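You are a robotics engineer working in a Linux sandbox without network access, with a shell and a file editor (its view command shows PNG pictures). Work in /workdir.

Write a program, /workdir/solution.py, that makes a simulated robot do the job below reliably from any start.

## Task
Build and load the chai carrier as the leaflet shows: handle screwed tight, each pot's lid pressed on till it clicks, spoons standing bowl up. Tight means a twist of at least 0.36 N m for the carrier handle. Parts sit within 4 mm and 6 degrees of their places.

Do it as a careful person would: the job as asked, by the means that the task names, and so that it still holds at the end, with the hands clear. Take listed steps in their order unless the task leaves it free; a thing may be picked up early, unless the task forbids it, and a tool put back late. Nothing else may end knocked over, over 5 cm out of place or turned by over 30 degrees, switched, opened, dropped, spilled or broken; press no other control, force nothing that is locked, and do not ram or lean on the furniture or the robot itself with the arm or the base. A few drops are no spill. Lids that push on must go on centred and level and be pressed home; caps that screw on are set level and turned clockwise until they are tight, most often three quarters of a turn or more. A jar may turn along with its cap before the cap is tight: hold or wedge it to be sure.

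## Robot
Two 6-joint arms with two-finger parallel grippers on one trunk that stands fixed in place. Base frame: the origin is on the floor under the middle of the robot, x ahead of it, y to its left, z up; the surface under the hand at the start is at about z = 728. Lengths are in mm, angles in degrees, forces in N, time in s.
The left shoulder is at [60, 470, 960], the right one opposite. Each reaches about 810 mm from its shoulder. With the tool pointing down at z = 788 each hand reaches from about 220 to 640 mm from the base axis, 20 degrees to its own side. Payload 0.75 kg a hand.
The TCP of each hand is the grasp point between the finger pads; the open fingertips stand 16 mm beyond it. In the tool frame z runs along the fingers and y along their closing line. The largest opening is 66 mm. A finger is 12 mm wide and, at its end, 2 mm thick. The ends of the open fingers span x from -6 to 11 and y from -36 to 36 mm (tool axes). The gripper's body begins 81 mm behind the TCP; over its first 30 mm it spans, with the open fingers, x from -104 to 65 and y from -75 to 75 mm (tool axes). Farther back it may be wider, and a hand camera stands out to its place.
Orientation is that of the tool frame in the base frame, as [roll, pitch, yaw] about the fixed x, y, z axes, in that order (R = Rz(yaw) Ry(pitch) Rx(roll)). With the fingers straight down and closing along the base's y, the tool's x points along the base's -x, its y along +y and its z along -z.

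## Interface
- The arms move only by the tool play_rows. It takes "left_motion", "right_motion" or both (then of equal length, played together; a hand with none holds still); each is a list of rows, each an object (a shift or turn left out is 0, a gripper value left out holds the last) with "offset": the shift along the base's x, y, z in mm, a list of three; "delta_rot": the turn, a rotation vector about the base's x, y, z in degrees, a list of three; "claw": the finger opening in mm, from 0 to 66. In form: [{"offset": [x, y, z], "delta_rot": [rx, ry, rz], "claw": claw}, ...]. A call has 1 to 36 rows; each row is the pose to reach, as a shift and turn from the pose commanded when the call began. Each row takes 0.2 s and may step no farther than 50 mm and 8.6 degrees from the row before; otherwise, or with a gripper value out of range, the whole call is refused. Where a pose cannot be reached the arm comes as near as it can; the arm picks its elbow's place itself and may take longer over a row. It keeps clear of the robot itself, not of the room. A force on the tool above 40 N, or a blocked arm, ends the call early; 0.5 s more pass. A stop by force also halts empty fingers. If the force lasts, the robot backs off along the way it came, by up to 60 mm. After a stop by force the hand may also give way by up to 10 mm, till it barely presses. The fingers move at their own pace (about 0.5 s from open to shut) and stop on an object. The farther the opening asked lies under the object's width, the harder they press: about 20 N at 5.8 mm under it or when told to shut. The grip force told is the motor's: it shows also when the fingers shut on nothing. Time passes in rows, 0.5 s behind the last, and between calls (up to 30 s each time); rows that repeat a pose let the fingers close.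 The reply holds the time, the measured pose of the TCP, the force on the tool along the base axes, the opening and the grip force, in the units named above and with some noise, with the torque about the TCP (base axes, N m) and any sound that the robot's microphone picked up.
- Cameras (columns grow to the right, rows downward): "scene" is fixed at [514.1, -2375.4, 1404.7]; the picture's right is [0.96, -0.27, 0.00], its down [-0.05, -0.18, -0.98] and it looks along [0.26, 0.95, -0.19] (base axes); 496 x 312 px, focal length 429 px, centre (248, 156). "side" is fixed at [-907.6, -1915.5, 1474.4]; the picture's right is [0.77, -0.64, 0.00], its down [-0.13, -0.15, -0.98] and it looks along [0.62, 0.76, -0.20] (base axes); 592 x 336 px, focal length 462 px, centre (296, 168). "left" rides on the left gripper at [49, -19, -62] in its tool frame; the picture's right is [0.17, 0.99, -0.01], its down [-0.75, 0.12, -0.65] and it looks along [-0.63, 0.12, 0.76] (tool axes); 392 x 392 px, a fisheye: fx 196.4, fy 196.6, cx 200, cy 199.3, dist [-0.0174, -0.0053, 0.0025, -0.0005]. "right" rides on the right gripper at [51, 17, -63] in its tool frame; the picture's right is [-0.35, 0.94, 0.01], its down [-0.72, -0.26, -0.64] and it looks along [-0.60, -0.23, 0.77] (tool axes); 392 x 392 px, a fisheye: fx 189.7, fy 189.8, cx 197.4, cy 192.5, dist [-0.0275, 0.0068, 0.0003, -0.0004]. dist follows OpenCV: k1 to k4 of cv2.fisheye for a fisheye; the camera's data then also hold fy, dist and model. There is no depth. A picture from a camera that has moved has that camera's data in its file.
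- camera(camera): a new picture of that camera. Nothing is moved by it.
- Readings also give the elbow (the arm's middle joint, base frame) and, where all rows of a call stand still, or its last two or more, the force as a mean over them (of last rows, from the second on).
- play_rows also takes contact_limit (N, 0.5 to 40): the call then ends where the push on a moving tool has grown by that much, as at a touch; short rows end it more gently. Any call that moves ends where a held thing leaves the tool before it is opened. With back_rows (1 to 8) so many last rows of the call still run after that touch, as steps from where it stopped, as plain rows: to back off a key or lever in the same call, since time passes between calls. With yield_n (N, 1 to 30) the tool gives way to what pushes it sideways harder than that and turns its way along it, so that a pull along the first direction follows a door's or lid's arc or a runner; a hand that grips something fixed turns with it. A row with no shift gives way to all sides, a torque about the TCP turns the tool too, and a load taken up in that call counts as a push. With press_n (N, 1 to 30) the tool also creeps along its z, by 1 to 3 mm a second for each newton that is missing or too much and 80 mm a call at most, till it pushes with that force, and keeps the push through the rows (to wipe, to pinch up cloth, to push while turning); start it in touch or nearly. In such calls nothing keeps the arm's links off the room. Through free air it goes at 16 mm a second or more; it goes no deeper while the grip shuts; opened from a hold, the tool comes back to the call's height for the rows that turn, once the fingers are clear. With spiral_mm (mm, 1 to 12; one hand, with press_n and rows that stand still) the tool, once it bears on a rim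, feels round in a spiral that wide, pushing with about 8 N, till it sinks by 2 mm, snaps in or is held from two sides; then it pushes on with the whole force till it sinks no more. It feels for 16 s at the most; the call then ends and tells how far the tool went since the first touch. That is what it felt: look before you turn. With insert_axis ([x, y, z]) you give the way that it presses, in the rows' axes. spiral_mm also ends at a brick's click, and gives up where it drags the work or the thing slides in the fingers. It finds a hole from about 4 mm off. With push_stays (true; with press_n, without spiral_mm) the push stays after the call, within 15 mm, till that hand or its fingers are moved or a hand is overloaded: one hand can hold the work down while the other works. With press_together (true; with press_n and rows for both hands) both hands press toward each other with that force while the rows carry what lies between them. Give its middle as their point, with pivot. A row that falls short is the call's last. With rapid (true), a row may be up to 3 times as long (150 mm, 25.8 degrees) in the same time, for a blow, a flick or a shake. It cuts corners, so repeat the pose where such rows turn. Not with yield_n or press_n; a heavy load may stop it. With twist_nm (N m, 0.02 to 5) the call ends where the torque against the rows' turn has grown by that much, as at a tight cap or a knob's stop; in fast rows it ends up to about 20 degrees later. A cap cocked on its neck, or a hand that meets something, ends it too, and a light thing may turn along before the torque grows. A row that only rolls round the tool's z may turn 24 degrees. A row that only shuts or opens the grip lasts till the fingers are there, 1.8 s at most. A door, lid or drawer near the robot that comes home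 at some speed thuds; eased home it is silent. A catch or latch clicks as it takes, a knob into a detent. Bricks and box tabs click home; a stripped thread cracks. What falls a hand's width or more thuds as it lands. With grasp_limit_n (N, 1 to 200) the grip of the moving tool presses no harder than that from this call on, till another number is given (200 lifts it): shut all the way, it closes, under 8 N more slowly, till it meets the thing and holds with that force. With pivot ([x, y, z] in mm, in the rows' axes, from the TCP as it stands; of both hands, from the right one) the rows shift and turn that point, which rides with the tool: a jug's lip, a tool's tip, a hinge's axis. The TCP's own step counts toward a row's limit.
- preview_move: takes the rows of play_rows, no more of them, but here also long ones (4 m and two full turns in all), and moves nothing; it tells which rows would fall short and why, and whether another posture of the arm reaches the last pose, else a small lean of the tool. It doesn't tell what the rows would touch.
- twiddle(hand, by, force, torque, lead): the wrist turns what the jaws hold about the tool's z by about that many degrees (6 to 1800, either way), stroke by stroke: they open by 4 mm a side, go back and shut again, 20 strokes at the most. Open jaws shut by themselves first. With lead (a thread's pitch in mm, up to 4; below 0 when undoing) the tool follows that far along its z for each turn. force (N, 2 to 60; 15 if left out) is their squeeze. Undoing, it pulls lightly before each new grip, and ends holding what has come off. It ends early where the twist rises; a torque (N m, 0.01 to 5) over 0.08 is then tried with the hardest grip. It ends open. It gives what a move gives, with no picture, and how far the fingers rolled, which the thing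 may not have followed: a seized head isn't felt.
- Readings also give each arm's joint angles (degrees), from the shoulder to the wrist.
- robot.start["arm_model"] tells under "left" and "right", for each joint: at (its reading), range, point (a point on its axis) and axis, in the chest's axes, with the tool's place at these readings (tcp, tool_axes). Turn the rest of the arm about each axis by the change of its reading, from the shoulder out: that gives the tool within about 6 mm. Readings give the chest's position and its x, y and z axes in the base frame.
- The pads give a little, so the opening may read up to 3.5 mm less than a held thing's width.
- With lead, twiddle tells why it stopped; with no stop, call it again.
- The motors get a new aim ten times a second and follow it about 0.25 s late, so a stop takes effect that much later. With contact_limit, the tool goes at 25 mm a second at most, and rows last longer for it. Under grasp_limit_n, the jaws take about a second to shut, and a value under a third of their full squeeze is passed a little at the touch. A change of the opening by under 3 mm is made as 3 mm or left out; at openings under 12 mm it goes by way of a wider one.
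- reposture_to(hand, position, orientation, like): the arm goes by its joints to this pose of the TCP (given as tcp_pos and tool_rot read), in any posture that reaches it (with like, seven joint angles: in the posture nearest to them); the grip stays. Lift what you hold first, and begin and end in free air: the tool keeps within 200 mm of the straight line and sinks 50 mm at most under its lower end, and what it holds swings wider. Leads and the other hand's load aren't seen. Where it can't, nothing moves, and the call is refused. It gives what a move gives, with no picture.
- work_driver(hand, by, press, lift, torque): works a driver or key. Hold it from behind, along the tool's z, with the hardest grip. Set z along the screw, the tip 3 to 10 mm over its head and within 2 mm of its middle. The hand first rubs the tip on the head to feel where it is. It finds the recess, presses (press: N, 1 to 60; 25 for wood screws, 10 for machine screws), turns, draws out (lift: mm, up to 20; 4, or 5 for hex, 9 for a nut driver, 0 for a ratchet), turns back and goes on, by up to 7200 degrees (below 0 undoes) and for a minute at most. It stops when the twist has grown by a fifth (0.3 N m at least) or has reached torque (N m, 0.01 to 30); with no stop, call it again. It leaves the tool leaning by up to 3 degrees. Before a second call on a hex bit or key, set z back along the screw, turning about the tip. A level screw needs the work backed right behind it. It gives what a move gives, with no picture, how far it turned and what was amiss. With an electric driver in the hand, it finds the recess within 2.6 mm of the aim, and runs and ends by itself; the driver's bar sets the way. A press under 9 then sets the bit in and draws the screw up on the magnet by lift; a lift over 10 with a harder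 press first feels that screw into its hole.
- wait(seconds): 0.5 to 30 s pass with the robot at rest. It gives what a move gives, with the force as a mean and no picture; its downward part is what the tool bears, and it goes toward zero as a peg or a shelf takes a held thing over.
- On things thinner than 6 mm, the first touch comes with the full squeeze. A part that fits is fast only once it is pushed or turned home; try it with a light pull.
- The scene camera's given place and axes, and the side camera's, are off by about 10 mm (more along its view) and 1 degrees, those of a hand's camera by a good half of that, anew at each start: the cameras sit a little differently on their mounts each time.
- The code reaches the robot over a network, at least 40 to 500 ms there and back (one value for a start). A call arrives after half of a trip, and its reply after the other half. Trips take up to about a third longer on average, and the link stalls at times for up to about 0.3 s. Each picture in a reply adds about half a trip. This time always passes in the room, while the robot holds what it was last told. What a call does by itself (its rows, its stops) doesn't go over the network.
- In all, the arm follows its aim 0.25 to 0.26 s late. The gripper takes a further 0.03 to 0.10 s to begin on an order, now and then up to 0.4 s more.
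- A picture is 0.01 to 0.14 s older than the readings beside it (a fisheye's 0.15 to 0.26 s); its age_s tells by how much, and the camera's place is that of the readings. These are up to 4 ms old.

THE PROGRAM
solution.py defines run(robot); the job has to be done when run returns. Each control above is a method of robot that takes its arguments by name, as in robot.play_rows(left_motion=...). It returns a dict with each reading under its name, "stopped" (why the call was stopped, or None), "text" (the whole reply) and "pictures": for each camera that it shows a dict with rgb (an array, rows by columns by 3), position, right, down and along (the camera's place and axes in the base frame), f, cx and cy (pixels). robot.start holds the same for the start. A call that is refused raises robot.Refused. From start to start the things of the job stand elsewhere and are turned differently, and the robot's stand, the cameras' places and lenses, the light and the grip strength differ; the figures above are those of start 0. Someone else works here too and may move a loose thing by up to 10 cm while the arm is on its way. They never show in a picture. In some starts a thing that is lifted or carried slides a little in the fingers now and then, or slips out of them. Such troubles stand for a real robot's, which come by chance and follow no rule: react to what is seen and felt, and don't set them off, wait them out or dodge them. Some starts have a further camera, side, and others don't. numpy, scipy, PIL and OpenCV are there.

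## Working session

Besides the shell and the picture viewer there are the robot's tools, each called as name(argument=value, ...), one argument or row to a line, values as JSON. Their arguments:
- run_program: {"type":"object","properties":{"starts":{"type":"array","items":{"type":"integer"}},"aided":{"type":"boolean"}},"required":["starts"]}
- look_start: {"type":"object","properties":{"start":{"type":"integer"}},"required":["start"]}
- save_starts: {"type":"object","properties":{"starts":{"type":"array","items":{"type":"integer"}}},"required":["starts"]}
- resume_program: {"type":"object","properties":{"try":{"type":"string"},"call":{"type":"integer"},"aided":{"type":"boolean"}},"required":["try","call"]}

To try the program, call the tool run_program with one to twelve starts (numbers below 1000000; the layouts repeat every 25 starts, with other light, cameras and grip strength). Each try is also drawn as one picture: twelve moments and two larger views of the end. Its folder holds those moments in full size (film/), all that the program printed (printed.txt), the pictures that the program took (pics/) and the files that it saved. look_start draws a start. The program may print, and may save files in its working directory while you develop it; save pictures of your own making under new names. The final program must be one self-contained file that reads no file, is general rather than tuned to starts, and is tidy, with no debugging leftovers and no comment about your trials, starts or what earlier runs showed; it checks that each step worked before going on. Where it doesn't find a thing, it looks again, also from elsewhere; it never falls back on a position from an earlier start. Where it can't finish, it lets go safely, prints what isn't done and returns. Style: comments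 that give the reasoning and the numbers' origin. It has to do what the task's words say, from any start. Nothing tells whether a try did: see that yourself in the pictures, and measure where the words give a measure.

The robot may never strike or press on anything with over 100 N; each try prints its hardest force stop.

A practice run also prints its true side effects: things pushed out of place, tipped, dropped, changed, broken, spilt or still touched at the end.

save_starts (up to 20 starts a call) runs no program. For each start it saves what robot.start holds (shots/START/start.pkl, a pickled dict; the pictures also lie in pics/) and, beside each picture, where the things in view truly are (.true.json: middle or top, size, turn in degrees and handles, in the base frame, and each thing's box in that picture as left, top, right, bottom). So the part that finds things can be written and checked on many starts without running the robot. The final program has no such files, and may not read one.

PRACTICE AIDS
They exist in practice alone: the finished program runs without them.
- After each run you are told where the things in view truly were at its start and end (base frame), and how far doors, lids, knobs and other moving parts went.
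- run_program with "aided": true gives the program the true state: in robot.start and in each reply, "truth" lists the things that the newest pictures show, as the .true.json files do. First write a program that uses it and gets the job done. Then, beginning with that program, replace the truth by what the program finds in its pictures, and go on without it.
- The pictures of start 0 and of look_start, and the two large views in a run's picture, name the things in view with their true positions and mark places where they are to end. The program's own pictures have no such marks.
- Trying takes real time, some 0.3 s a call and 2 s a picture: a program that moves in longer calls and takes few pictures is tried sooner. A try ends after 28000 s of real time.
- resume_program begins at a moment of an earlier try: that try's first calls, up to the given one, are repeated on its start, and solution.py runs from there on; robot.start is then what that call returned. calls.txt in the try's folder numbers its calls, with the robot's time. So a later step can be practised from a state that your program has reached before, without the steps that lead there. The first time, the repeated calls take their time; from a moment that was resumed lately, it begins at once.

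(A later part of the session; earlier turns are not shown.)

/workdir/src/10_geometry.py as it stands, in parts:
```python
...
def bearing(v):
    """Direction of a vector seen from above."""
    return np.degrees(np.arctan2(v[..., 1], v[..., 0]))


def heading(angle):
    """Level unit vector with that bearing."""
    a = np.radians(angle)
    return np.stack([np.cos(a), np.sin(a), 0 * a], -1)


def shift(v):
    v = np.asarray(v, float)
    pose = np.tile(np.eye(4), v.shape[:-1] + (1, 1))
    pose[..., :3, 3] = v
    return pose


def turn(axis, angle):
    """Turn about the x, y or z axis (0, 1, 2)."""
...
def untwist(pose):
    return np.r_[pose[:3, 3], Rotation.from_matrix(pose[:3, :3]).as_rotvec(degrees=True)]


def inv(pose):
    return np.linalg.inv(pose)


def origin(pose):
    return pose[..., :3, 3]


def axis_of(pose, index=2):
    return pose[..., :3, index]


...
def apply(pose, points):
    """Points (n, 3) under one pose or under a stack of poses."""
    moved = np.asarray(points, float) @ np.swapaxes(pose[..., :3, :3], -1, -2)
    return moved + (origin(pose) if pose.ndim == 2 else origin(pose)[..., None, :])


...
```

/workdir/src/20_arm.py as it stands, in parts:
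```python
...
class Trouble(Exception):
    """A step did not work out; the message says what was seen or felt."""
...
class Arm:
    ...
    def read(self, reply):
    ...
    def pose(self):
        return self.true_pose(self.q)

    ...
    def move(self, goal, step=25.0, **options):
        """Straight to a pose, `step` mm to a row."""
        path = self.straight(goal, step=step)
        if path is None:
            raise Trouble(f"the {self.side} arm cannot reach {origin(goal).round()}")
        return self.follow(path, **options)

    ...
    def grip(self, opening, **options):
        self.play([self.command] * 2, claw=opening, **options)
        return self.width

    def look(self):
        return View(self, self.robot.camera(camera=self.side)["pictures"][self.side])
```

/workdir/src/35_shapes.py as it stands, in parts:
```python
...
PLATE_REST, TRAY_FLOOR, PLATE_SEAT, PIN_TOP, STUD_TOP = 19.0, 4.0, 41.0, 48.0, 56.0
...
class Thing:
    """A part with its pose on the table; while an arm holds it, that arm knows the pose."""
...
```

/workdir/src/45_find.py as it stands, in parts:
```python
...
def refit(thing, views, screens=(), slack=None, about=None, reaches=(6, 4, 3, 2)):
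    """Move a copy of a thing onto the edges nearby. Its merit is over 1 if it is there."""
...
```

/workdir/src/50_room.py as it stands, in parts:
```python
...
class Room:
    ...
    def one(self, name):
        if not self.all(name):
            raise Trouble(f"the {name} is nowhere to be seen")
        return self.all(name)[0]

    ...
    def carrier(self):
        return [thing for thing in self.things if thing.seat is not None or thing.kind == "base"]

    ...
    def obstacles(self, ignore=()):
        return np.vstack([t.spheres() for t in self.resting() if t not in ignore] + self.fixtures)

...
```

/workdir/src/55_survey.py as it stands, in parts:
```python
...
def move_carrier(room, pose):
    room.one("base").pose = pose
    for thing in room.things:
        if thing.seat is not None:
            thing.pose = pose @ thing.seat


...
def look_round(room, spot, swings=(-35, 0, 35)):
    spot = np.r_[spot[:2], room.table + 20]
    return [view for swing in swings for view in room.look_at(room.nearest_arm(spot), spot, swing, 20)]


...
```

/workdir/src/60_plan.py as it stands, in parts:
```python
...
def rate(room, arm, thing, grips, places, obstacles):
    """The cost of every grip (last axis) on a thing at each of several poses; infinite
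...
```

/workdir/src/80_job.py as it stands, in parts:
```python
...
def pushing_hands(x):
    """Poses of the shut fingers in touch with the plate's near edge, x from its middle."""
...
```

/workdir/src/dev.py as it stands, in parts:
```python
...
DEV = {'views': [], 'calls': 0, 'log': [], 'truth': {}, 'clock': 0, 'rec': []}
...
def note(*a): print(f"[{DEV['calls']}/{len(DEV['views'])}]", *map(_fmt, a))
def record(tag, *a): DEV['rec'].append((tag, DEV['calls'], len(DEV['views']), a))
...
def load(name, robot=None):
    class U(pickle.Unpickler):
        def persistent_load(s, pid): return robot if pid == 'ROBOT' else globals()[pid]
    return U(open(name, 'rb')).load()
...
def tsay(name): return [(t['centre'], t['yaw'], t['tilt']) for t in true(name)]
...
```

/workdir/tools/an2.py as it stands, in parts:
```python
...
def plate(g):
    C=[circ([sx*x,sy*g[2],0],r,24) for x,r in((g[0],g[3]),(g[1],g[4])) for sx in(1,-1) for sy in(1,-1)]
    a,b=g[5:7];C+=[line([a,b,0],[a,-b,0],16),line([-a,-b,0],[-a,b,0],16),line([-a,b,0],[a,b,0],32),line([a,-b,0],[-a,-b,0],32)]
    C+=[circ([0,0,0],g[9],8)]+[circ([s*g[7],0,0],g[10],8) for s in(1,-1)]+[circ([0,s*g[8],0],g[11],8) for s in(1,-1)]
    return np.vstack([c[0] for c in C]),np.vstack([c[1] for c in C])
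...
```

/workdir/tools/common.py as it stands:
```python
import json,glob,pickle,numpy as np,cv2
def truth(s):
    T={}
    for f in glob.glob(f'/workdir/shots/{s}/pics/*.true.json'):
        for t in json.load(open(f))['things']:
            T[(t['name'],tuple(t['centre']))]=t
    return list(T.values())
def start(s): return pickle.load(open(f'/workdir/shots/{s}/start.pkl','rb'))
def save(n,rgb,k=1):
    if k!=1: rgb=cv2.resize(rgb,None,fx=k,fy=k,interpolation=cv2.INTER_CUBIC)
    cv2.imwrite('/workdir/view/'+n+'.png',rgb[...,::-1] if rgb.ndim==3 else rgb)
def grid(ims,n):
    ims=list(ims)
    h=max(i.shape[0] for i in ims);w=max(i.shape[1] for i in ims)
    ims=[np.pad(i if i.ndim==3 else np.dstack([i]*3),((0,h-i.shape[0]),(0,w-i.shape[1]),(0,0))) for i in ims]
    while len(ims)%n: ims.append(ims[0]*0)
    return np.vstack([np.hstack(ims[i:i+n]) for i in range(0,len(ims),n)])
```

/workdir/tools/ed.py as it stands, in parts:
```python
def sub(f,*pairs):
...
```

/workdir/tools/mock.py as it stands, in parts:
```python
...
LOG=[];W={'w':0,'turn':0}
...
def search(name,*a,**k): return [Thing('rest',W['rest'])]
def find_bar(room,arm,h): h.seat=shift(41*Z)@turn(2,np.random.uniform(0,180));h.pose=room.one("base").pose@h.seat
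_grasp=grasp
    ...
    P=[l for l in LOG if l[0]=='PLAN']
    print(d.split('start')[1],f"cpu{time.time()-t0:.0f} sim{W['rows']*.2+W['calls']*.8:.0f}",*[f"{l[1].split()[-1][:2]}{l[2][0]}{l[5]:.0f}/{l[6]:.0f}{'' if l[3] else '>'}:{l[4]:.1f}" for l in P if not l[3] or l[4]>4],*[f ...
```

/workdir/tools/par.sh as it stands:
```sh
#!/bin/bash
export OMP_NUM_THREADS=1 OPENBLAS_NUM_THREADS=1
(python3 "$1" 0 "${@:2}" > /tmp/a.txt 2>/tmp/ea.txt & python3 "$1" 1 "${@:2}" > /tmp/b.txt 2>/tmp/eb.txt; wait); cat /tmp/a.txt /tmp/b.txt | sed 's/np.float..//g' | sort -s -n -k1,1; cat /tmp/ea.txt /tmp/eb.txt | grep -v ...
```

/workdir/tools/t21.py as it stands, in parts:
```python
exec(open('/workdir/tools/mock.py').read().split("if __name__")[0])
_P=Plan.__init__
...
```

```bash
cd /workdir && cat src/55_survey.py src/60_plan.py
```

```text
# --------------------------------------------------------------------------------------
# Keeping track of the things.
# --------------------------------------------------------------------------------------
# What the job needs, the easiest to tell first, since each rules out its spot for the rest.
STOCK = {"plate": 1, "base": 1, "glass": 6, "block": 1, "green lid": 1, "white lid": 1,
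         "green pot": 1, "white pot": 1, "handle": 1, "sleeve": 1, "spoon": 2}
CROSSWISE = np.arange(-135, -45, 1.2)  # the turns of what is laid out facing the robot
# Spots that each arm looks at on its side: ahead of the plate's rest and to the side of it,
# the least tilt of the hand, and how far it swings round from its straight way there.
SURVEY = [(170, 70, 25, 0), (300, 200, 25, -35), (350, 250, 30, 0), (320, 280, 25, 35), (300, 370, 20, 0),
          (150, 370, 10, 0), (160, 240, 15, 0), (10, 230, 5, 0), (0, 360, 5, 0)]


def survey(room, swing=0):
    """Pictures of the whole working area."""
    views = []
    for arm in room.arms[::-1]:
        for ahead, aside, tilt, more in SURVEY:
            views += room.look_at(arm, room.centre + [ahead, aside * arm.sign, 0], swing + more * arm.sign, tilt)
    return views


def map_clutter(room, views):
    """What has no part in the job: two leaflets at the back, and to the right two bowls,
    beyond which stands a tiffin frame some 230 mm tall."""
    def around(kind, xs, ys, count, yaws=None):
        grid = level_grid(xs, ys, CELL) + room.centre * [1, 1, 0]
        return [Thing(kind, pose) for score, pose in
                guesses(kind, RESTS[kind][0], views, grid, room.table, count, yaws) if score > 0.15]

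    bowls = around("bowl", (-50, 480), (-720, -340), 2)
    room.things += bowls + around("leaflet", (200, 620), (-400, 400), 1, CROSSWISE) \
        + around("leaflet", (180, 720), (-1000, -300), 1, CROSSWISE)
    for bowl in bowls:
        room.fixtures.append(spheres(bowl.middle + box((-60, 0, 60), [-130], (0, 60, 120, 180)), 45))


def whole_table(room):
    return level_grid((-200, 520), (-620, 500), CELL) + room.centre * [1, 1, 0]


def patch(spot, half):
    return level_grid((-half, half), (-half, half), CELL) + spot * [1, 1, 0]


def take_stock(room, views, grid, ways=1):
    """Search the views for whatever is missing. Gives the names that stay missing."""
    for name, count in room.wanted.items():
        lack = count - len(room.all(name))
        if lack and name == "spoon" and room.all("block"):
            room.things += standing_spoons(room.one("block"), views, room.table, room.resting(), lack)
            lack = (count - len(room.all(name))) * (ways > 1)
        if lack:
            room.things += search(name, views, grid, room.table, room.resting(), ways + (name == "handle"), lack,
                                  CROSSWISE if name in ("plate", "base", "block", "rest") else None)
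    return [name for name, count in room.wanted.items() if len(room.all(name)) < count]


def prepare(room):
    """Calibrate the arms and find the things, from other sides too if some are hidden."""
    room.things, room.fixtures = [], [DECK]
    room.things.append(Thing("plate", calibrate(room)))
    views = survey(room)
    map_clutter(room, views)
    for swing in (35, -35, None):
        missing = take_stock(room, views, whole_table(room))
        note('missing', missing, stock_errors(room))  #DEV
        if not missing or swing is None:
            break
        views += survey(room, swing)
    room.one("base")
    room.ground = ConvexHull(np.vstack([apply(thing.pose, thing.shape.corners)[:, :2]
                                        for thing in room.things if thing.name in STOCK])).equations
    room.floor = room.table


def level(pose, height):
    """The pose set level at a height."""
    return shift([*origin(pose)[:2], height]) @ turn(2, bearing(axis_of(pose, 0)))


def move_carrier(room, pose):
    room.one("base").pose = pose
    for thing in room.things:
        if thing.seat is not None:
            thing.pose = pose @ thing.seat


def locate_carrier(room, views, spot=0 * Z):
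    """Measure the carrier anew, by the ring plate once that is on. Whatever calibration has
    left over is taken up so that the given spot of the carrier comes out right."""
    base, part = room.one("base"), room.top_of_carrier()
    seat = np.eye(4) if part is base else part.seat
    best, screens = None, [thing for thing in room.things if thing is not part]
    for y, x, yaw in zip(*combos((0, -9, 9), (0, -9, 9), (0, -5, 5))):
        guess = level(base.pose, room.table) @ shift([x, y, 0]) @ turn(2, yaw)
        fit = Fit(part.shape.outline, guess @ seat, views, (8, 8, 2, 0.4, 0.4, 3), (8, 6, 4, 3, 2, 2),
                  screens, guess @ shift(spot))
        if best is None or fit.share > best.share + 0.05:
            best = fit
        if best.share > 0.62:
            break
    pose = best.pose @ inv(seat) @ shift(spot)
    note('carrier', best.share, best.count, untwist(inv(level(base.pose, room.table) @ shift(spot)) @ pose))  #DEV
    seen = best.share > 0.52 and best.count > 50
    if seen:
        move_carrier(room, level(pose, origin(pose)[2]) @ shift(-spot))
    return seen


def find_carrier(room):
    """Look at the carrier, and search round about if it has been moved."""
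    base = room.one("base")
    views = look_round(room, base.middle, (0,))
    if views and not locate_carrier(room, views):
        name, rise = ("base", 0) if room.top_of_carrier() is base else ("plate", PLATE_SEAT - PLATE_REST)
        views += look_round(room, base.middle, (-35, 35))
        for found in search(name, views, patch(base.middle, 320), room.table + rise, [], yaws=CROSSWISE):
            move_carrier(room, level(found.pose, room.table))


def look_round(room, spot, swings=(-35, 0, 35)):
    spot = np.r_[spot[:2], room.table + 20]
    return [view for swing in swings for view in room.look_at(room.nearest_arm(spot), spot, swing, 20)]


def look_again(room, everywhere):
    """After trouble: find anew the thing that was being handled, near its last spot or else
    anywhere, standing or lying. Till then the hands keep above all that may have moved."""
    def review(things, grid, least):
        merits = {}
        for thing in things:
            found = refit_widely(thing, views, room.resting())
            thing.pose, merits[thing] = found.pose, found.merit
        room.things = [thing for thing in room.things if merits.get(thing, least) >= least]
        take_stock(room, views, grid, 2)
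        for thing, merit in merits.items():  # a faint sight of it counts if there is no better
            if 1 < merit < least and len(room.all(thing.name)) < room.wanted[thing.name]:
                room.things.append(thing)

    thing, views = room.in_work, []
    loose = [other for other in room.resting() if other.name in room.wanted and other not in room.carrier()]
    room.floor = room.table + 110
    try:
        find_carrier(room)
        if thing in loose:
            views += look_round(room, thing.middle)
            review(room.all("block") + room.loose("spoon") if thing.kind == "spoon" else [thing],
                   patch(thing.middle, 130 + thing.shape.size), 1.4)
        if everywhere or any(len(room.all(name)) < count for name, count in room.wanted.items()):
            views += survey(room, 25 * (-1)**len(room.failed))
            review([other for other in loose if other in room.things], whole_table(room), 1)
        note('looked again', stock_errors(room))  #DEV
    finally:
        room.floor = room.table


# --------------------------------------------------------------------------------------
# Choosing how to hold a thing, so that one grip serves both to take and to place it.
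# --------------------------------------------------------------------------------------
class Grips:
    """Tool poses in a thing's axes, each with its cost, the width between the pads, and
    the opening to come with."""

    def __init__(self, *families):
        rows = []
        for point, azimuths, tilts, short, width, opening, cost, *rolled in families:
            azimuth, tilt, roll = combos(azimuths, tilts, (0, 180))
            # The pads' middle line lies 2.5 mm off the TCP.
            poses = aimed(point, azimuth, tilt, roll + sum(rolled)) @ shift([-2.5, 0, -short])
            rows.append((poses, cost + (tilt / 50)**2, 0 * tilt + width, 0 * tilt + opening))
        self.poses, self.costs, self.widths, self.openings = map(np.concatenate, zip(*rows))


TILTS = np.arange(0, 71, 7)
GRIPS = {  # where the fingers aim, azimuths, tilts, how far short the TCP stays, width, opening, cost
    # A glass at the limit of the reach is taken with the very tips.
    "glass": Grips((72 * Z, [0], TILTS, 0, 54, 66, 0), (76 * Z, [0], TILTS[7:], 12, 54, 66, 1.5),
                   *[(79 * Z, [0], (56, 60, 64, 68), short, 52, 66, short / 5) for short in (19, 23, 27)]),
    "pot": Grips((60 * Z, [0], TILTS, 2, 49.5, 66, 0)),
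    "lid": Grips((24.5 * Z, [0], TILTS, 6.5, 16, 34, 0)),
    "sleeve": Grips((26 * Z, [0], TILTS, 3, 22, 40, 0)),
    # A spoon is held by its stem: its rounded bowl would swivel between the pads. Steep
    # fingers have to pass the bowl's flat faces; slanting ones reach under it from any side.
    "spoon": Grips((77 * Z, [0], TILTS, 10, 6, 22, 0), (67 * Z, np.arange(15, 180, 15), TILTS[6:], 10, 6, 22, 0.3),
                   (67 * Z, [90], np.arange(42, 127, 7), 14, 6, 22, 1)),
    # The handle by its stem where it balances, by its bar from above, or, as it lies, across its bar.
    "handle": Grips(*[(z * Z, [90], np.arange(35, 127, 7), 10, 8, 26, cost) for z, cost in ((62, 0.2), (74, 0), (86, 0.1))],
                    (70 * Z, [70, 110], np.arange(42, 127, 14), 11.5, 8, 20, 0.8),
                    (105 * Z, [90], np.arange(76, 127, 14), 10, 8, 26, 1),
                    (BAR_HEIGHT * Z, [0], TILTS[:4], 4, 18.5, 40, 0),
                    *[([x, 0, BAR_HEIGHT], np.arange(48, 133, 14), [90], 9, 17, 36, 1, 90) for x in (20, -20)]),
    # The plate is held by a web between two holes near its middle; farther out it twists free.
    "plate": Grips(([50, 0, -1.5], [0, 180], TILTS[:7], 6, 28, 50, 0.3),
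                   ([0, 40, -1.5], [90, 270], TILTS[:7], 6, 48, 66, 0)),
    "rest": Grips(*[([89, y, 10], [90, 270], TILTS[:8], 9, 12, 34, abs(y) / 100) for y in (45, 24, -24, -45)]),
}
# A camera that looks straight along a pot cannot tell its lean, nor see a spoon's tip.
for _kind, _aside, _cost in (("pot", 33, 1.5), ("spoon", 33, 0.7)):
    GRIPS[_kind].costs += _cost * (norm(apply(GRIPS[_kind].poses, [[50, 0, -62]])[:, 0, :2]) < _aside)
# Once it is on the base, the plate is only pulled or held still, so any web will do.
WEB_GRIPS = Grips(*[([x, 0, -1.5], [0, 180], TILTS[:8], 6, 28, 50, 0) for x in (50, 128, -50, -128)],
                  *[([0, y, -1.5], [90, 270], TILTS[:8], 6, 48, 66, 0) for y in (40, -40)])
# The turns about its own z under which a thing is the same to take, and the same once placed.
ANY_TURN, HALF_TURN = turn(2, np.arange(0, 360, 10)), turn(2, np.array([0, 180]))
ROUND = ("glass", "pot", "lid", "sleeve")
BACK = 48.0  # the hand comes and goes along its fingers from this far off
# How far a thing is lifted to come free, or lowered to go home: the depth of its seat and more.
STROKE = {"glass": 52, "pot": 52, "lid": 25, "sleeve": 66, "spoon": 48, "handle": 30, "plate": 30, "rest": 30}


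def rate(room, arm, thing, grips, places, obstacles):
    """The cost of every grip (last axis) on a thing at each of several poses; infinite
    where the hand cannot get there, or cannot come and go freely."""
    stroke = STROKE[thing.kind]
    reserve = 0 if arm.held is thing else 2.5  # a grip never comes out quite as planned
    poses = places[:, None] @ grips.poses
    stops = np.array([poses, poses @ shift(-BACK / 2 * Z), poses @ shift(-BACK * Z),
                      *[shift(stroke * part * Z) @ poses for part in (1 / 3, 2 / 3, 1)]])
    q, far = backward(arm.shoulder, stops)
    # Room to the limits for later corrections, roughly in millimetres at the fingers.
    spare = np.minimum(q - arm.zeros - JOINT_LOW, JOINT_HIGH + arm.zeros - q) * [4, 4, 2, 0.6, 0.6, 0.6]
    spare = np.minimum(spare.min(-1), WRIST_REACH - far).min(0)
    body = hand_pieces(arm)
    ok = (spare > reserve) & (np.abs(q - q[0]).max((0, -1)) < 35) & (clearance(grips.poses, body, thing.shape.spheres) > reserve)
    gap = np.full(ok.shape, -2.0)
    gap[ok] = clearance(stops[:, ok].reshape(-1, 4, 4), body, obstacles, room.table).reshape(len(stops), -1).min(0) - 4
    for opening in np.unique(grips.openings):
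        some = (gap > -2) & (grips.openings == opening)
        fingers = clearance(stops[:, some].reshape(-1, 4, 4), finger_pieces(opening), obstacles, room.table)
        gap[some] = np.minimum(gap[some], fingers.reshape(len(stops), -1).min(0))
    cost = 1.5 * np.exp(-gap / 5) + np.exp(-np.abs(spare) / 8) + (q[0, ..., 3] / 110)**2 + (q[0, ..., 5] / 300)**2
    cost += 0.7 * np.exp(-np.abs(WRIST_REACH - far[0]) / 20)  # a stretched arm is less steady
    for pose in room.failed:  # what has gone wrong once is tried another way
        cost += np.exp(-norm(origin(poses) - origin(pose)) / 60 - norm(norm(poses[..., :3, :3] - pose[:3, :3])) / 0.6)
    return np.where(gap > reserve - 2, cost, np.inf)


def free_spots(room, thing, obstacles, least_gap=10):
    """Poses in which a thing can be put down for a while, apart from everything else. Only
    the ground between the parts as first seen is known to be bare table."""
    if thing.stands_in_hole:  # it is just turned where it stands
        return thing.pose @ ANY_TURN[1:18:2]
    pose, _, period = RESTS[thing.kind][0]
    pose = shift(-apply(pose, thing.shape.middle) * [1, 1, 0]) @ pose
    grid, found = box(range(-400, 480, 16), range(-96, 330, 16), [0]), []
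    axes = shift(room.centre) @ turn(2, bearing(axis_of(room.one("base").pose, 0)))
    for yaw in np.arange(0, period or 1, 30):
        poses = axes @ shift(grid) @ turn(2, yaw) @ pose
        beyond = apply(poses, thing.shape.corners)[..., :2] @ room.ground[:, :2].T + room.ground[:, 2]
        gap = np.minimum(clearance(poses, thing.shape.pieces, obstacles), least_gap + 10 - beyond.max((1, 2)))
        while gap.max() > least_gap:
            found.append(poses[gap.argmax()])
            gap[norm(grid - grid[gap.argmax()]) < (90 if period == 360 else 40)] = 0
    if thing.kind == "sleeve":  # small enough to stand between the holes of the ring plate
        found += list(room.one("plate").pose @ shift(box([0], (29, -29), [0])))
    return np.reshape(found, (-1, 4, 4))


class Plan:
    """The cheapest way for one of the arms to take a thing to one of the targets. Where no
    single grip serves well, it leads to a spot where another grip or arm can take over.
    `later` are the obstacles at the time of placing, if they differ from those now."""
    EXTRA_MOVE = 2.5

    def __init__(self, room, thing, targets, arms=None, later=None, relay=False, grips=None):
        arms, grips = arms or room.arms, grips or GRIPS[thing.kind]
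        # What is built in cannot be turned end for end.
        alike = HALF_TURN[:1] if thing.seat is not None else ANY_TURN if thing.kind in ROUND else HALF_TURN

        def costs(places, obstacles=room.obstacles([thing])):  # by place, then by arm and grip
            rates = [rate(room, arm, thing, grips, places.reshape(-1, 4, 4), obstacles) + grips.costs / 2 for arm in arms]
            return np.hstack(rates).reshape(*places.shape[:-2], -1)

        self.thing = thing
        taking, placing = costs(thing.pose @ alike), costs(targets) if later is None else costs(targets, later)
        self.cost, self.final = (taking.min(0) + placing.min(0)).min(), True
        if relay and self.cost > 2 * self.EXTRA_MOVE and taking.min() < np.inf:
            spots = free_spots(room, thing, room.obstacles([thing]))[:, None] @ alike[::2 if thing.kind in ROUND else 1]
            if len(spots):
                passing = np.array([costs(spot) for spot in spots])
                best = passing.min(1)
                onward = (best + placing.min(0)).min(1) + self.EXTRA_MOVE
                onward = np.minimum(onward, ((best[:, None] + best).min(2) + onward).min(1) + self.EXTRA_MOVE)
                total = (best + taking.min(0)).min(1) + onward
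                if total.min() < self.cost:
                    self.cost, self.final = total.min(), False
                    targets, placing = spots[total.argmin()], passing[total.argmin()]
        choice = (taking.min(0) + placing.min(0)).argmin()
        side, i = divmod(choice, len(grips.poses))
        turned = alike[taking[:, choice].argmin()]
        self.grip, self.target = turned @ grips.poses[i], targets[placing[:, choice].argmin()] @ inv(turned)
        self.arm, self.width, self.opening = arms[side], grips.widths[i], grips.openings[i]
```

```bash
cd /workdir && cat src/50_room.py src/20_arm.py
```

```text
# --------------------------------------------------------------------------------------
# What stands where, and ways through it.
# --------------------------------------------------------------------------------------
# The rest of the hand in tool axes, as convex pieces (from the task's figures and from
# pictures of one hand by the other): the fingers' rail, the wrist, the bracket on its back.
HAND_BODY = [box((-30, 25), (-75, 75), (-76, -102)), box((-32, 28), (-30, 30), (-100, -215)),
             box((-104, -30), (-23, 23), (-88, -137))]
CAMERA_BODY = box((-14, 14), (-14, 14), (3, -20))  # in the camera's axes
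# The robot's own deck, where rows are cut short: it ends at x = 180 and z = 840.
DECK = np.vstack([rod([x, -600, 820], [x, 600, 820], 21, 15) for x in (160, 125)]
                 + [spheres(box([100], (-470, 470), [860]), 70)])
# A way leaves each of its ends by one of these steps aside, and then by one of the rises.
SIDESTEPS = [0 * Z, *[far * heading(angle) + 15 * Z for far in (35, 75) for angle in range(0, 360, 45)]]
RISES = (0, 50, 100, 160, 220)


def hand_pieces(arm):
    return HAND_BODY + [apply(arm.told_mount, CAMERA_BODY)]


def clearance(poses, pieces, obstacles, floor=-np.inf):
    """Least gap between the convex pieces, at each of the poses, and the spheres or the
    floor. Gaps over 30 mm are not told apart."""
    if len(poses) > 300:  # in lots, to spare memory
        return np.concatenate([clearance(lot, pieces, obstacles, floor)
                               for lot in np.array_split(poses, len(poses) // 300 + 1)])
    gap = np.full(len(poses), 30.0)
    for piece in pieces if len(poses) else []:
        corners = apply(poses, piece)
        gap = np.minimum(gap, corners[..., 2].min(1) - floor)
        reach = obstacles[:, 3:] + 30
        near = obstacles[np.all((obstacles[:, :3] + reach > corners.min((0, 1)))
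                                & (obstacles[:, :3] - reach < corners.max((0, 1))), 1)]
        apart = cdist(corners.mean(1), near[:, :3]) - near[:, 3] - norm(piece - piece.mean(0)).max()
        i, j = np.nonzero(apart < gap[:, None])
        local = np.einsum("nij,ni->nj", poses[i, :3, :3], near[j, :3] - origin(poses)[i])
        faces = faces_of(piece)
        np.minimum.at(gap, i, (local @ faces[:, :3].T + faces[:, 3]).max(1) - near[j, 3])
    return gap


class Room:
    """The table and everything on it, as spheres that the hands keep away from."""

    def __init__(self, robot):
        self.arms = [Arm(robot, "left"), Arm(robot, "right")]
        self.table = TABLE_ABOUT
        # Till the table has been surveyed, nothing goes lower than the tallest part stands.
        self.floor = TABLE_ABOUT + 160
        self.centre = None  # the spot of the table where the ring plate lay
        self.ground = None  # the sides of the patch of table that the parts stood on
        self.things, self.fixtures = [], [DECK]
        self.wanted = dict(STOCK)  # how many of each thing there have to be
        self.homes = {}  # where the things stood that are moved only for a while
        self.in_work = None  # the thing that was handled last
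        self.failed = []  # tool poses at which something went wrong

    def all(self, name):
        return [thing for thing in self.things if thing.name == name]

    def one(self, name):
        if not self.all(name):
            raise Trouble(f"the {name} is nowhere to be seen")
        return self.all(name)[0]

    def loose(self, name):
        return [thing for thing in self.all(name) if thing.seat is None]

    def carrier(self):
        return [thing for thing in self.things if thing.seat is not None or thing.kind == "base"]

    def top_of_carrier(self):
        return self.one("plate" if any(thing.kind == "plate" for thing in self.carrier()) else "base")

    def nearest_arm(self, point):
        return min(self.arms, key=lambda arm: norm(origin(arm.shoulder) - point))

    def resting(self):
        return [thing for thing in self.things if all(thing is not arm.held for arm in self.arms)]

    def other(self, arm):
        return self.arms[arm is self.arms[0]]

    def obstacles(self, ignore=()):
        return np.vstack([t.spheres() for t in self.resting() if t not in ignore] + self.fixtures)

    def body_of(self, arm):
        """An arm's hand, forearm and load, as an obstacle to the other arm."""
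        wrist = apply(arm.pose, -HAND * Z)
        parts = [spheres(apply(arm.pose, np.vstack(finger_pieces(arm.width) + hand_pieces(arm))), 12),
                 rod(apply(arm.pose, -70 * Z), wrist, 35, 25), rod(wrist, arm.reply[arm.side + "_elbow"], 45, 40)]
        if arm.held:
            arm.held.pose = arm.pose @ arm.in_hand
            parts.append(arm.held.spheres())
        return np.vstack(parts)

    def home(self, arm):
        """Out to the arm's own side, high over the table and out of the other's way."""
        return arm.solve(aimed(origin(arm.nominal) + [300, -60 * arm.sign, 50], -12 * arm.sign, 10))[0]

    def raised(self, arm, q, rise):
        """The way straight up from a posture, drawn in toward the shoulder where it must be."""
        pose = arm.true_pose(q)
        for back in (0, 0.3, 0.6, 1.0) if rise else ():
            path = arm.straight(shift(rise * (Z - back * heading(arm.outward(origin(pose))))) @ pose, q, 20)
            if path is not None:
                return path
        return []

    def route(self, arm, goal):
        """Motor angles that lead to a posture without touching anything, or None."""
        pieces = finger_pieces(arm.width) + hand_pieces(arm)
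        if arm.held:
            pieces += [apply(arm.in_hand, piece) for piece in arm.held.shape.pieces]
        obstacles = np.vstack([self.obstacles(), self.body_of(self.other(arm))])
        ends = arm.true_pose(np.array([arm.q, goal]))
        end_gaps = clearance(ends, pieces, obstacles, self.floor)
        if end_gaps[1] < -3:
            return None

        def lack(path):
            """How much of its safe distance a path lacks at the worst; 1 is a touch."""
            path = np.array(path)
            poses = arm.true_pose(np.vstack([path, (path[1:] + path[:-1]) / 2]))
            if np.abs(np.diff(path, axis=0)).max(initial=0) > 31 or self.spills(arm, poses):
                return np.inf
            # 22 mm allows for sag and cut corners; near the ends, what they leave will do.
            away = cdist(origin(poses), origin(ends))
            need = np.minimum(22, (np.minimum(end_gaps - 2, 10) + 0.12 * np.maximum(away - 40, 0)).min(1))
            # Away from the ends, stay over the glasses too: one may have been moved.
            aside = cdist(origin(poses)[:, :2], origin(ends)[:, :2]).min(1)
            floor = np.maximum(self.floor, self.table + 80 * (aside > 80))
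            return max(0, ((need - clearance(poses, pieces, obstacles, floor)) / np.maximum(need, 5)).max())

        def exits(q, steps):
            """The best way out to each height."""
            legs = [[q] + leg for step in steps
                    for leg in [arm.straight(shift(step) @ arm.true_pose(q), q, 12)] if leg]
            legs = [leg for leg in legs if lack(leg) < 0.6] or [[q]]
            return [min((leg + self.raised(arm, leg[-1], rise) for leg in legs), key=lack) for rise in RISES]

        best = (0.6, None)
        for steps, via in ((SIDESTEPS[:1], []), (SIDESTEPS, []), (SIDESTEPS, [self.home(arm)])):
            if not via:
                lasts = exits(goal, steps)
                pairs = [(first, last[::-1]) for first in exits(arm.q, steps) for last in lasts]
            for path, last in sorted(pairs, key=lambda pair: len(pair[0] + pair[1])):
                for q in via + last[:1]:
                    path = path + self.sweep(arm, path[-1], q)
                path = path + last[1:]
                best = min(best, (lack(path), path[1:]), key=lambda pair: pair[0])
                if best[0] < 0.1:
                    return best[1]
        note('tight route', best[0])  #DEV
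        return best[1]

    def spills(self, arm, poses):
        return arm.held and arm.held.kind == "pot" and \
            lean(poses @ arm.in_hand).max() > lean(arm.pose @ arm.in_hand) + 12

    def sweep(self, arm, start, goal):
        """Evenly from one posture to another, with an open pot kept upright if possible."""
        count = int(np.max(np.abs(goal - start) / [3.5, 3.5, 4.5, 7, 6, 7])) + 1
        path = np.linspace(start, goal, count + 1)[1:]
        if arm.held and arm.held.kind == "pot":
            for q in path[:-1]:
                pose = arm.true_pose(q)
                righting = np.degrees(np.cross(axis_of(pose @ arm.in_hand), Z)) @ pose[:3, :3]
                upright, ok = arm.solve(pose @ twist(np.r_[0, 0, 0, righting]))
                if ok:
                    q[:] = upright
        return list(path)

    def travel(self, arm, goal):
        path = self.route(arm, goal)
        if path is None:
            raise Trouble(f"no free way for the {arm.side} arm")
        arm.extra_trail *= 0.7
        stopped = arm.follow(path)
        if stopped:
            raise Trouble(f"the {arm.side} arm was stopped on its way: {stopped}")
        for _ in range(2):  # an arm that moves freely ends within a few millimetres
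            arm.fix_command()
            if norm(origin(arm.pose) - origin(arm.true_pose(goal))) < 12:
                return
            arm.command_known = False
        raise Trouble(f"the {arm.side} arm is held up at {origin(arm.pose).round()}")

    def is_parked(self, arm):
        return norm(origin(arm.pose) - origin(arm.true_pose(self.home(arm)))) < 30

    def park(self, arm):
        if not self.is_parked(arm):
            self.travel(arm, self.home(arm))

    def look_at(self, arm, point, swing=0, tilt=5, away=210):
        """Take a picture of a spot, from about `away` with the least tilt that the arm can
        reach. Gives it in a list, which is empty if there is no way there."""
        if not self.other(arm).held:
            self.park(self.other(arm))
        for more in (0, 50, 100):
            tilts = np.arange(tilt, 62, 4.0)
            q, ok = arm.solve(aimed(point, arm.outward(point) + swing, tilts)
                              @ shift(np.outer(away + more + tilts, [0.08, 0, -1])))
            for goal in q[ok][:4:3]:
                if clearance(arm.true_pose(goal[None]), finger_pieces(arm.width) + hand_pieces(arm),
                             self.obstacles(), self.floor) > 12 and self.route(arm, goal) is not None:
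                    self.travel(arm, goal)
                    return [arm.look()]
        return []


# --------------------------------------------------------------------------------------
# The arms.
# --------------------------------------------------------------------------------------
# Link sizes, read off robot.start["arm_model"]: the upper arm is cranked by 60 in 300.
UPPER_ARM = np.array([60.0, 0.0, 300.0])
FOREARM, HAND = 300.0, 199.7
# The wrist reaches 606 from the shoulder; stopping short keeps the elbow clearly bent.
WRIST_REACH = 598.0
# The model's joint ranges, less a margin where the job can spare it. The wrist always stays
# bent one way, since it has to whirl round to pass through straight.
JOINT_LOW = np.array([-150.0, -60.0, 25.0, -168.0, 9.0, -168.0])
JOINT_HIGH = np.array([150.0, 70.0, 165.0, 168.0, 122.0, 168.0])
JOINT_STIFFNESS = np.array([95, 145, 230, 70, 110, 27])  # N m per radian, from pushes on the table
WIDE_OPEN = 66.0


class Trouble(Exception):
    """A step did not work out; the message says what was seen or felt."""


def forward(shoulder, q):
    """Tool pose for joint angles (..., 6)."""
    q = np.moveaxis(np.asarray(q), -1, 0)
    return (shoulder @ turn(2, q[0]) @ turn(1, q[1]) @ shift(UPPER_ARM) @ turn(1, q[2])
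            @ shift(FOREARM * Z) @ turn(2, q[3]) @ turn(1, q[4]) @ turn(2, q[5])
            @ shift(HAND * Z))


def backward(shoulder, pose):
    """Joint angles for tool poses, elbow up, and the wrist's distance from the shoulder."""
    pose = inv(shoulder) @ pose
    wrist = origin(pose) - HAND * axis_of(pose)
    far, upper = norm(wrist), norm(UPPER_ARM)
    crank = np.arctan2(UPPER_ARM[0], UPPER_ARM[2])
    bend = np.arccos(np.clip((far**2 - upper**2 - FOREARM**2) / (2 * upper * FOREARM), -1, 1))
    rise = np.arctan2(FOREARM * np.sin(bend), upper + FOREARM * np.cos(bend))
    q0 = bearing(wrist)
    q1 = np.degrees(np.arctan2(norm(wrist[..., :2]), wrist[..., 2]) - rise - crank)
    q2 = np.degrees(bend + crank)
    m = turn(1, -q1 - q2) @ turn(2, -q0) @ pose
    q5 = np.degrees(np.arctan2(m[..., 2, 1], -m[..., 2, 0]))
    return np.stack([q0, q1, q2, bearing(axis_of(m)), lean(m), q5], -1), far


def trails(q):
    """Reading minus command of each joint after it has moved down its scale (first row) or
    up it (second row). Measured in free air; the shoulder's share grows as it leans out."""
    out = np.sin(np.radians(q[1]))
    sag = np.array([0, 0.92 + out, 0.42, 0, 0, 0])
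    friction = np.array([0.15, 0.92 + 0.52 * out, 0.38, 0.2, 0.26, 0.15])
    return np.array([sag + friction, sag - friction])


class Arm:
    """One arm: turns true poses into rows, and readings into true poses."""

    def __init__(self, robot, side):
        self.robot, self.side = robot, side
        self.sign = 1 if side == "left" else -1
        start = robot.start
        self.nominal = shift(np.add(start["arm_model"][side]["point"][1], start["chest position"]))
        # What calibration corrects: the shoulder's place, the joints' zeros, the camera.
        self.shoulder, self.zeros = self.nominal, np.zeros(6)
        self.heard = ""  # the sounds during this arm's moves
        self.read(start)
        self.told_mount = inv(self.reading) @ told_pose(start["pictures"][side])
        self.mount, self.mount_firmness = self.told_mount, None
        self.extra_trail = np.zeros((2, 6))
        self.guess_command()
        self.lens_radius = self.grey = None
        # The thing in the fingers, its pose and width there, and the pose it was taken from.
        self.held = self.in_hand = self.held_width = self.taken_from = None

    def read(self, reply):
        self.reply = reply
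        self.heard += reply.get("heard") or ""
        self.reading = shift(reply[self.side + "_tcp_pos"])
        self.reading[:3, :3] = Rotation.from_euler(
            "xyz", reply[self.side + "_tool_rot"], degrees=True).as_matrix()
        self.width = reply[self.side + "_gripper_width"]
        # The told joint angles come in tenths of a degree, a millimetre at the hand.
        self.q = backward(self.nominal, self.reading)[0]

    def true_pose(self, q):
        return forward(self.shoulder, q + self.zeros)

    @property
    def pose(self):
        return self.true_pose(self.q)

    def solve(self, pose):
        """Motor angles for true poses, and whether each is within reach."""
        q, far = backward(self.shoulder, pose)
        q = q - self.zeros
        return q, (far < WRIST_REACH) & np.all((q > JOINT_LOW) & (q < JOINT_HIGH), -1)

    def outward(self, point):
        return bearing(point - origin(self.shoulder))

    def play(self, commands, claw=None, **options):
        """Send commanded poses as rows. Tells why the robot stopped early, if it did."""
        poses = [self.command]
        for pose in commands:  # split what exceeds a row's 50 mm or 8.6 degrees
            last, step = poses[-1], untwist(inv(poses[-1]) @ pose)
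            parts = int(max(norm(step[:3]) / 48, norm(step[3:]) / 8.2)) + 1
            poses += [between(last, pose, (i + 1) / parts) for i in range(parts)]
        for first in range(1, len(poses), 20):  # 20 rows turn less than half a turn
            chunk, rows = poses[first:first + 20], []
            for pose in chunk:
                rows.append({"offset": (origin(pose) - origin(self.command)).tolist(),
                             "delta_rot": untwist(pose @ inv(self.command))[3:].tolist()})
                if claw is not None:
                    rows[-1]["claw"] = float(np.clip(claw, 0, WIDE_OPEN))
            self.read(self.robot.play_rows(**{self.side + "_motion": rows}, **options))
            self.command = chunk[-1]
            short = [text for key, text in self.reply.items() if "out of reach" in key]
            if self.reply["stopped"] or short:
                self.guess_command()
            if self.held and self.width < 0.55 * self.held_width:
                raise Trouble(f"the {self.let_go().name} has slipped out of the fingers")
            if self.reply["stopped"] or short:
                return self.reply["stopped"] or short[0]
        return None

    def let_go(self):
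        """Count the held thing as standing on its own from now on."""
        thing, self.held = self.held, None
        thing.pose = self.pose @ self.in_hand
        return thing

    def guess_command(self):
        """Rows count from the commanded pose, which is not told. At the start and after a
        stop it lies about where the arm stands, less its sag."""
        self.command = forward(self.nominal, self.q - trails(self.q).mean(0))
        self.command_known = False
        self.sense = np.zeros(6)  # the way each joint moved last
        self.effort = 0.0

    def fix_command(self):
        """In free air: make the commanded pose known again by naming it outright."""
        if self.command_known:
            return
        angles = Rotation.from_matrix(self.command[:3, :3]).as_euler("xyz", degrees=True)
        try:
            self.read(self.robot.reposture_to(
                hand=self.side, position=origin(self.command).tolist(), orientation=angles.tolist(),
                like=list(self.reply[self.side + "_joint angles"])))
        except self.robot.Refused:
            return
        self.command_known = not self.reply["stopped"]

    def aim(self):
        return backward(self.nominal, self.command)[0]

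    def follow(self, path, effort=0.0, **options):
        """Go along motor angles, each joint aimed ahead by what it is going to trail, and
        by `effort` more. A joint that need not move keeps its aim; nor is it turned back
        through its whole friction for a trifle."""
        at, aim, aims = self.q.copy(), self.aim() - self.effort, []
        for q in path:
            moves = np.abs(q - at + 0.03 * self.sense) > 0.07
            self.sense[moves] = np.sign(q - at)[moves]
            at[moves] = q[moves]
            aim = np.where(moves, at - np.choose(self.sense > 0, trails(q) + self.extra_trail), aim)
            aims.append(aim + effort)
        self.effort = effort
        # One more row at the end: the arm follows a quarter of a second late.
        return self.play(forward(self.nominal, aims + aims[-1:]), **options)

    def straight(self, goal, start=None, step=25.0):
        """Motor angles along a straight line to a pose, or None where that leaves the reach."""
        path = [self.q if start is None else start]
        begin = self.true_pose(path[0])
        way = untwist(inv(begin) @ goal)
        count = int(max(norm(way[:3]) / step, norm(way[3:]) / min(step / 2, 6))) + 1
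        for i in range(count):
            q, ok = self.solve(begin @ twist(way * (i + 1) / count))
            if not ok or np.abs(q - path[-1]).max() > 30:
                return None
            path.append(q)
        return path[1:]

    def move(self, goal, step=25.0, **options):
        """Straight to a pose, `step` mm to a row."""
        path = self.straight(goal, step=step)
        if path is None:
            raise Trouble(f"the {self.side} arm cannot reach {origin(goal).round()}")
        return self.follow(path, **options)

    def settle(self, goal, within=0.7, tries=5):
        """In free air: repeat a move till the readings say that the hand is there. The
        motors' aims come in steps, so each try lands anew within about 0.6 mm."""
        wanted = self.solve(goal)[0]
        for _ in range(tries):
            miss, asked = origin(self.pose) - origin(goal), wanted - self.q
            if norm(miss[:2]) < within and abs(miss[2]) < within + 1:
                break
            self.move(goal, step=12.0)
            # Friction differs from place to place: allow for most of what was missed here.
            learnt = 0.5 * np.clip(self.q - wanted, -0.4, 0.4) * np.array([asked < -0.1, asked > 0.1])
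            self.extra_trail = np.clip(self.extra_trail + learnt, -0.7, 0.7)

    def grip(self, opening, **options):
        self.play([self.command] * 2, claw=opening, **options)
        return self.width

    def look(self):
        return View(self, self.robot.camera(camera=self.side)["pictures"][self.side])
```

```bash
cd /workdir/tools && cat ed.py && cat > e.py <<'EOF'
from ed import sub
sub('80_job',
('def find_bar(room, arm, handle):','def screw_on_handle(room):'),
'''def stand_handle(room, handle, height, along):
    """Note how high the handle stands on the stud, and which way its bar points."""
    base = room.one("base")
    handle.seat = shift(height * Z) @ turn(2, bearing(along) - bearing(axis_of(base.pose, 0)))
    handle.pose = base.pose @ handle.seat


def find_bar(room, arm, handle):
    """Look how the handle stands on the stud; it may have turned any way."""
    views, height = [arm.look()], origin(handle.seat)[2]
    found = max((refit(Thing("handle", handle.pose @ turn(2, yaw)), views, slack=(5, 5, 3, 1, 1, 12))
                 for yaw in range(0, 180, 9)), key=lambda found: found.merit)
    note('bar', found.merit, apply(inv(room.one("base").pose), origin(found.pose)), bearing(axis_of(found.pose, 0)), tsay('handle'))  #DEV
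    record('seen', views[0].index, 'handle', found.pose)  #DEV
    if found.merit < 1:
        if height > PLATE_SEAT:  # it has not been turned yet, so it may have toppled
            handle.seat, room.in_work = None, handle
        raise Trouble("the handle is not seen on the stud")
    stand_handle(room, handle, height, axis_of(found.pose, 0))
    handle.pose = found.pose


def screw_on_handle(room):''',
'''        arm.grip(44)
        arm.move(shift(32 * Z) @ goal, step=12)
''','''        stand_handle(room, handle, PLATE_SEAT, axis_of(goal, 0))
        arm.grip(44)
        arm.move(shift(32 * Z) @ goal, step=12)
''',
'''    move_carrier(room, plate.pose @ inv(plate.seat))
    find_bar(room, arm, handle)
''','''    move_carrier(room, plate.pose @ inv(plate.seat))
''')
EOF
python3 e.py; cd ..; sed -n '/def stand_handle/,/^# The leaflet/p' src/80_job.py; cat tools/off.py
```

```text
def sub(f,*pairs):
    f='/workdir/'+(f if '/' in f else 'src/'+f);s=open(f).read()
    for a,b in zip(pairs[::2],pairs[1::2]):
        if isinstance(a,tuple):
            assert s.count(a[0])==1,(f,a[0],s.count(a[0]));i=s.index(a[0]);j=s.index(a[1],i+1) if a[1] else len(s);s=s[:i]+b+s[j:]
        else:
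            assert s.count(a)==1,(f,a,s.count(a));s=s.replace(a,b)
    open(f,'w').write(s)
import glob,sys,types,time
from common import *
np.set_printoptions(precision=2,suppress=True,linewidth=220)
for f in sorted(glob.glob('/workdir/src/[0-9]*.py')): exec(compile(open(f).read(),f,'exec'))
class FakeRobot:
    def __init__(s,d): s.start=d
def over(view,outs=(),k=3,crop=None,mask=False,gamma=1):
    im=np.uint8((np.asarray(view.rgb)/255.)**gamma*255)
    if mask is not False:
        m=view.clear if mask is True else mask
        im=im.copy();im[(cv2.dilate(m,np.ones((3,3)))-m)>0]=(0,0,255)
    im=cv2.resize(im,None,fx=k,fy=k,interpolation=cv2.INTER_CUBIC)
    for o,col in zip(outs,[(0,255,0),(255,0,255),(0,255,255),(255,255,0)]*20):
        for u in view.project(np.asarray(o)[:,:3]): cv2.circle(im,tuple(np.int32(((u+.5)*k-.5)*8)),8,col,-1,cv2.LINE_AA,3)
    if crop is not None:
        c=np.int32(view.project(np.asarray(crop[0],float))*k);h=int(crop[1]*k);im=np.pad(im,((h,h),(h,h),(0,0)));c=np.clip(c,0,392*k).astype(int);im=im[c[1]:c[1]+2*h,c[0]:c[0]+2*h]
    return im[::-1,::-1]
exec(compile(open('/workdir/src/dev.py').read(),'/workdir/src/dev.py','exec'))
np.set_printoptions(precision=2,suppress=True,linewidth=220)
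def rd(run,name):
    r=load(glob.glob(f'/workdir/runs/{run}')[0]+f'/{name}.pkl')
    if name=='views':
        for v in r:
            if v.rgb.ndim<3: v.rgb=cv2.imdecode(v.rgb,-1);v.clear=cv2.imdecode(v.clear,-1)
    return r
def pin(view,at,half,n=400,outs=(),gamma=1,up=Z):
    "virtual pinhole picture looking at a point, +-half mm wide there"
    at=np.asarray(at,float);d=unit(at-view.eye);r=unit(np.cross(d,up));dn=np.cross(d,r)
    u,v=np.meshgrid(*[np.linspace(-half,half,n)]*2)
    px=view.project(at+u[...,None]*r+v[...,None]*dn)
    im=cv2.remap(view.rgb,np.float32(px),None,cv2.INTER_CUBIC);im=np.uint8((im/255.)**gamma*255)
    for o,col in zip(outs,[(0,255,0),(255,0,255),(0,255,255),(255,255,0)]*20):
        P=np.asarray(o)[:,:3]-view.eye;P=P/(P@d)[:,None]*norm(at-view.eye)
        for a,b in zip(P@r,P@dn): cv2.circle(im,(int((a/half+1)/2*(n-1)*8),int((b/half+1)/2*(n-1)*8)),8,col,-1,cv2.LINE_AA,3)
    return im
def wire(piece,n=8):
    h=ConvexHull(piece);E=set()
    for s,nb,eq in zip(h.simplices,h.neighbors,h.equations):
        for k in range(3):
            if eq[:3]@h.equations[nb[k]][:3]<.999: E.add(tuple(sorted(np.delete(s,k))))
    return np.vstack([np.linspace(piece[a],piece[b],n) for a,b in E])
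def surveys(pat='0[01][923]_start*'):
    return sorted([d.split('/')[-2] for d in glob.glob(f'/workdir/runs/{pat}/ck_sur.pkl')],key=lambda d:int(d.split('start')[1]))
def sur(d):
    V=rd(d,'views');_,(room,plate,G)=rd(d,'ck_sur');DEV['truth']=V[-1].truth;return V,room,plate,GTraceback (most recent call last):
  File "/workdir/tools/e.py", line 2, in <module>
    sub('80_job',
    ~~~^^^^^^^^^^
    ('def find_bar(room, arm, handle):','def screw_on_handle(room):'),
    ^^^^^^^^^^^^^^^^^^^^^^^^^^^^^^^^^^^^^^^^^^^^^^^^^^^^^^^^^^^^^^^^^^
    ...<31 lines>...
    ''','''    move_carrier(room, plate.pose @ inv(plate.seat))
    ^^^^^^^^^^^^^^^^^^^^^^^^^^^^^^^^^^^^^^^^^^^^^^^^^^^^^^^^^^^
    ''')
    ^^^^
  File "/workdir/tools/ed.py", line 2, in sub
    f='/workdir/'+(f if '/' in f else 'src/'+f);s=open(f).read()
                                                  ~~~~^^^
FileNotFoundError: [Errno 2] No such file or directory: '/workdir/src/80_job'
```

```bash
cd /workdir/tools && sed -i "s/sub('80_job',/sub('80_job.py',/" e.py && python3 e.py && python3 - <<'EOF'
from ed import sub
sub('tools/mock.py',
'''def find_bar(room,arm,h): h.seat=shift(41*Z)@turn(2,np.random.uniform(0,180));h.pose=room.one("base").pose@h.seat''',
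'''def find_bar(room,arm,h): stand_handle(room,h,46,heading(np.random.uniform(0,180)))
def find_carrier(room): look_round(room,room.one('base').middle,(0,))
def press_on(arm): pass
def take_stock(room,*a): room.things.append(Thing('rest',W['rest']))''',
"*[f'gap{l[1]:.0f}' for l in LOG if l[0]=='tow gap'],",
"*[f'gap{l[1]:.0f}' for l in LOG if l[0]=='tow gap'],*[f'push{l[1][0]}{l[2]:.1f}' for l in LOG if l[0]=='PUSH'],")
EOF
cd .. && time tools/par.sh tools/mock.py '[0,1,2,3]'
```

```text
Traceback (most recent call last):
  File "/workdir/tools/mock.py", line 1, in <module>
    exec(open('/workdir/tools/off.py').read())
  File "<string>", line 4, in <module>
  File "/workdir/src/80_job.py", line 197
    def screw_on_handle(room):def screw_on_handle(room):
SyntaxError: invalid syntax
real	0m0.348s
user	0m0.611s
sys	0m0.068s
```

```bash
cd /workdir && sed -i 's/^def screw_on_handle(room):def screw_on_handle(room):/def screw_on_handle(room):/' src/80_job.py && time tools/par.sh tools/mock.py '[0,1,2,3]'
```

```text
0 cpu38 sim864 glr56/56>:6.5 pol35/35>:4.7 gap26 pushlinf FAIL the carrier and the plate's rest back in their places: no hand can get at the carrier's edge @push_toward
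1 cpu33 sim951 pol35/35>:5.5 pol7/7>:5.6 gap18 pushl1.7 pushr1.2 pushr1.3 
2 cpu29 sim794 slr28/28>:4.9 har23/70:4.3 gap20 pushlinf FAIL the carrier and the plate's rest back in their places: no hand can get at the carrier's edge @push_toward
3 cpu5 sim135 slr14/14>:5.2 gap27 FAIL the carrier within reach: no free way for the right arm @put_down>travel
real	1m6.829s
user	1m44.491s
sys	0m0.888s
```

```bash
cd /workdir/tools && cat > x.py <<'EOF'
__name__='x';exec(open('mock.py').read())
for n in (0,2):
    room=load(f'/tmp/fail{n}.pkl');base,plate=room.one('base'),room.one('plate');home=room.homes['base']
    print(n,origin(base.pose),bearing(axis_of(base.pose,0)),origin(home),bearing(axis_of(home,0)),'rest',origin(room.one('rest').pose))
    x, y, _, _, _, yaw = untwist(inv(base.pose) @ home)
    slant = np.clip(x / y, -0.35, 0.35);px=-74 * slant + np.clip(130**2 * np.radians(yaw) / max(y, 100), -25, 25)
    print(x,y,yaw,slant,px)
    for px in range(-80,81,8):
        hands=pushing_hands(px);way = base.pose @ shift(np.outer(np.linspace(-12, min(y - 4, 80), 12), [slant, 1, 0]))
        o=[]
        for arm in room.arms:
            a=rate(room,arm,plate,hands,plate.pose[None],room.obstacles([plate]))[0];b=rate(room,arm,plate,hands,way[-1:]@plate.seat,room.obstacles(room.carrier()))[0]
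            o+=[np.isfinite(a).sum(),np.isfinite(b).sum(),round((a+b).min(),1)]
        print(px,*o)
EOF
python3 x.py
```

```text
0 [336.51  16.73 726.27] -87.13146749230484 [551.91  23.65 726.27] -100.92605251178824 rest [611.14 290.81 726.27]
3.8604636302386415 215.4776139612224 -13.794585019483392 0.01791584545266672 -20.208753493921147
-80 0 140 inf 0 55 inf
-72 0 139 inf 0 58 inf
-64 0 139 inf 0 72 inf
-56 0 140 inf 0 78 inf
-48 0 136 inf 0 91 inf
-40 0 134 inf 0 95 inf
-32 0 134 inf 0 104 inf
-24 0 131 inf 0 108 inf
-16 0 134 inf 0 115 inf
-8 0 130 inf 0 116 inf
0 0 129 inf 0 124 inf
8 0 123 inf 0 127 inf
16 0 123 inf 0 133 inf
24 0 117 inf 0 131 inf
32 0 113 inf 0 138 inf
40 0 106 inf 0 140 inf
48 0 101 inf 0 140 inf
56 0 94 inf 0 145 inf
64 1 89 2.2 1 144 1.8
72 1 81 inf 0 147 inf
80 2 81 inf 1 146 1.8
2 [348.5  125.27 728.74] -81.35004037837773 [546.7  134.56 728.74] -90.43472966714685 rest [ 551.57 -151.36  728.74]
20.61917517254725 197.34408478163533 -9.084689288769136 0.1044833707347384 -21.31021442484857
-80 2 146 1.7 0 8 inf
-72 3 149 1.7 0 10 inf
-64 3 151 1.9 0 14 inf
-56 1 151 1.9 0 17 inf
-48 0 155 inf 0 21 inf
-40 0 155 inf 0 27 inf
-32 0 156 inf 0 30 inf
-24 0 161 inf 0 33 inf
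-16 0 163 inf 0 36 inf
-8 0 162 inf 0 42 inf
0 0 162 inf 0 47 inf
8 0 162 inf 0 52 inf
16 0 158 inf 0 60 inf
24 0 159 inf 0 70 inf
32 0 155 inf 0 75 inf
40 1 156 1.3 0 78 inf
48 2 159 1.5 0 87 inf
56 5 154 1.1 0 99 inf
64 10 154 0.8 7 108 1.6
72 20 152 0.8 14 117 0.8
80 28 147 0.6 20 122 0.5
```

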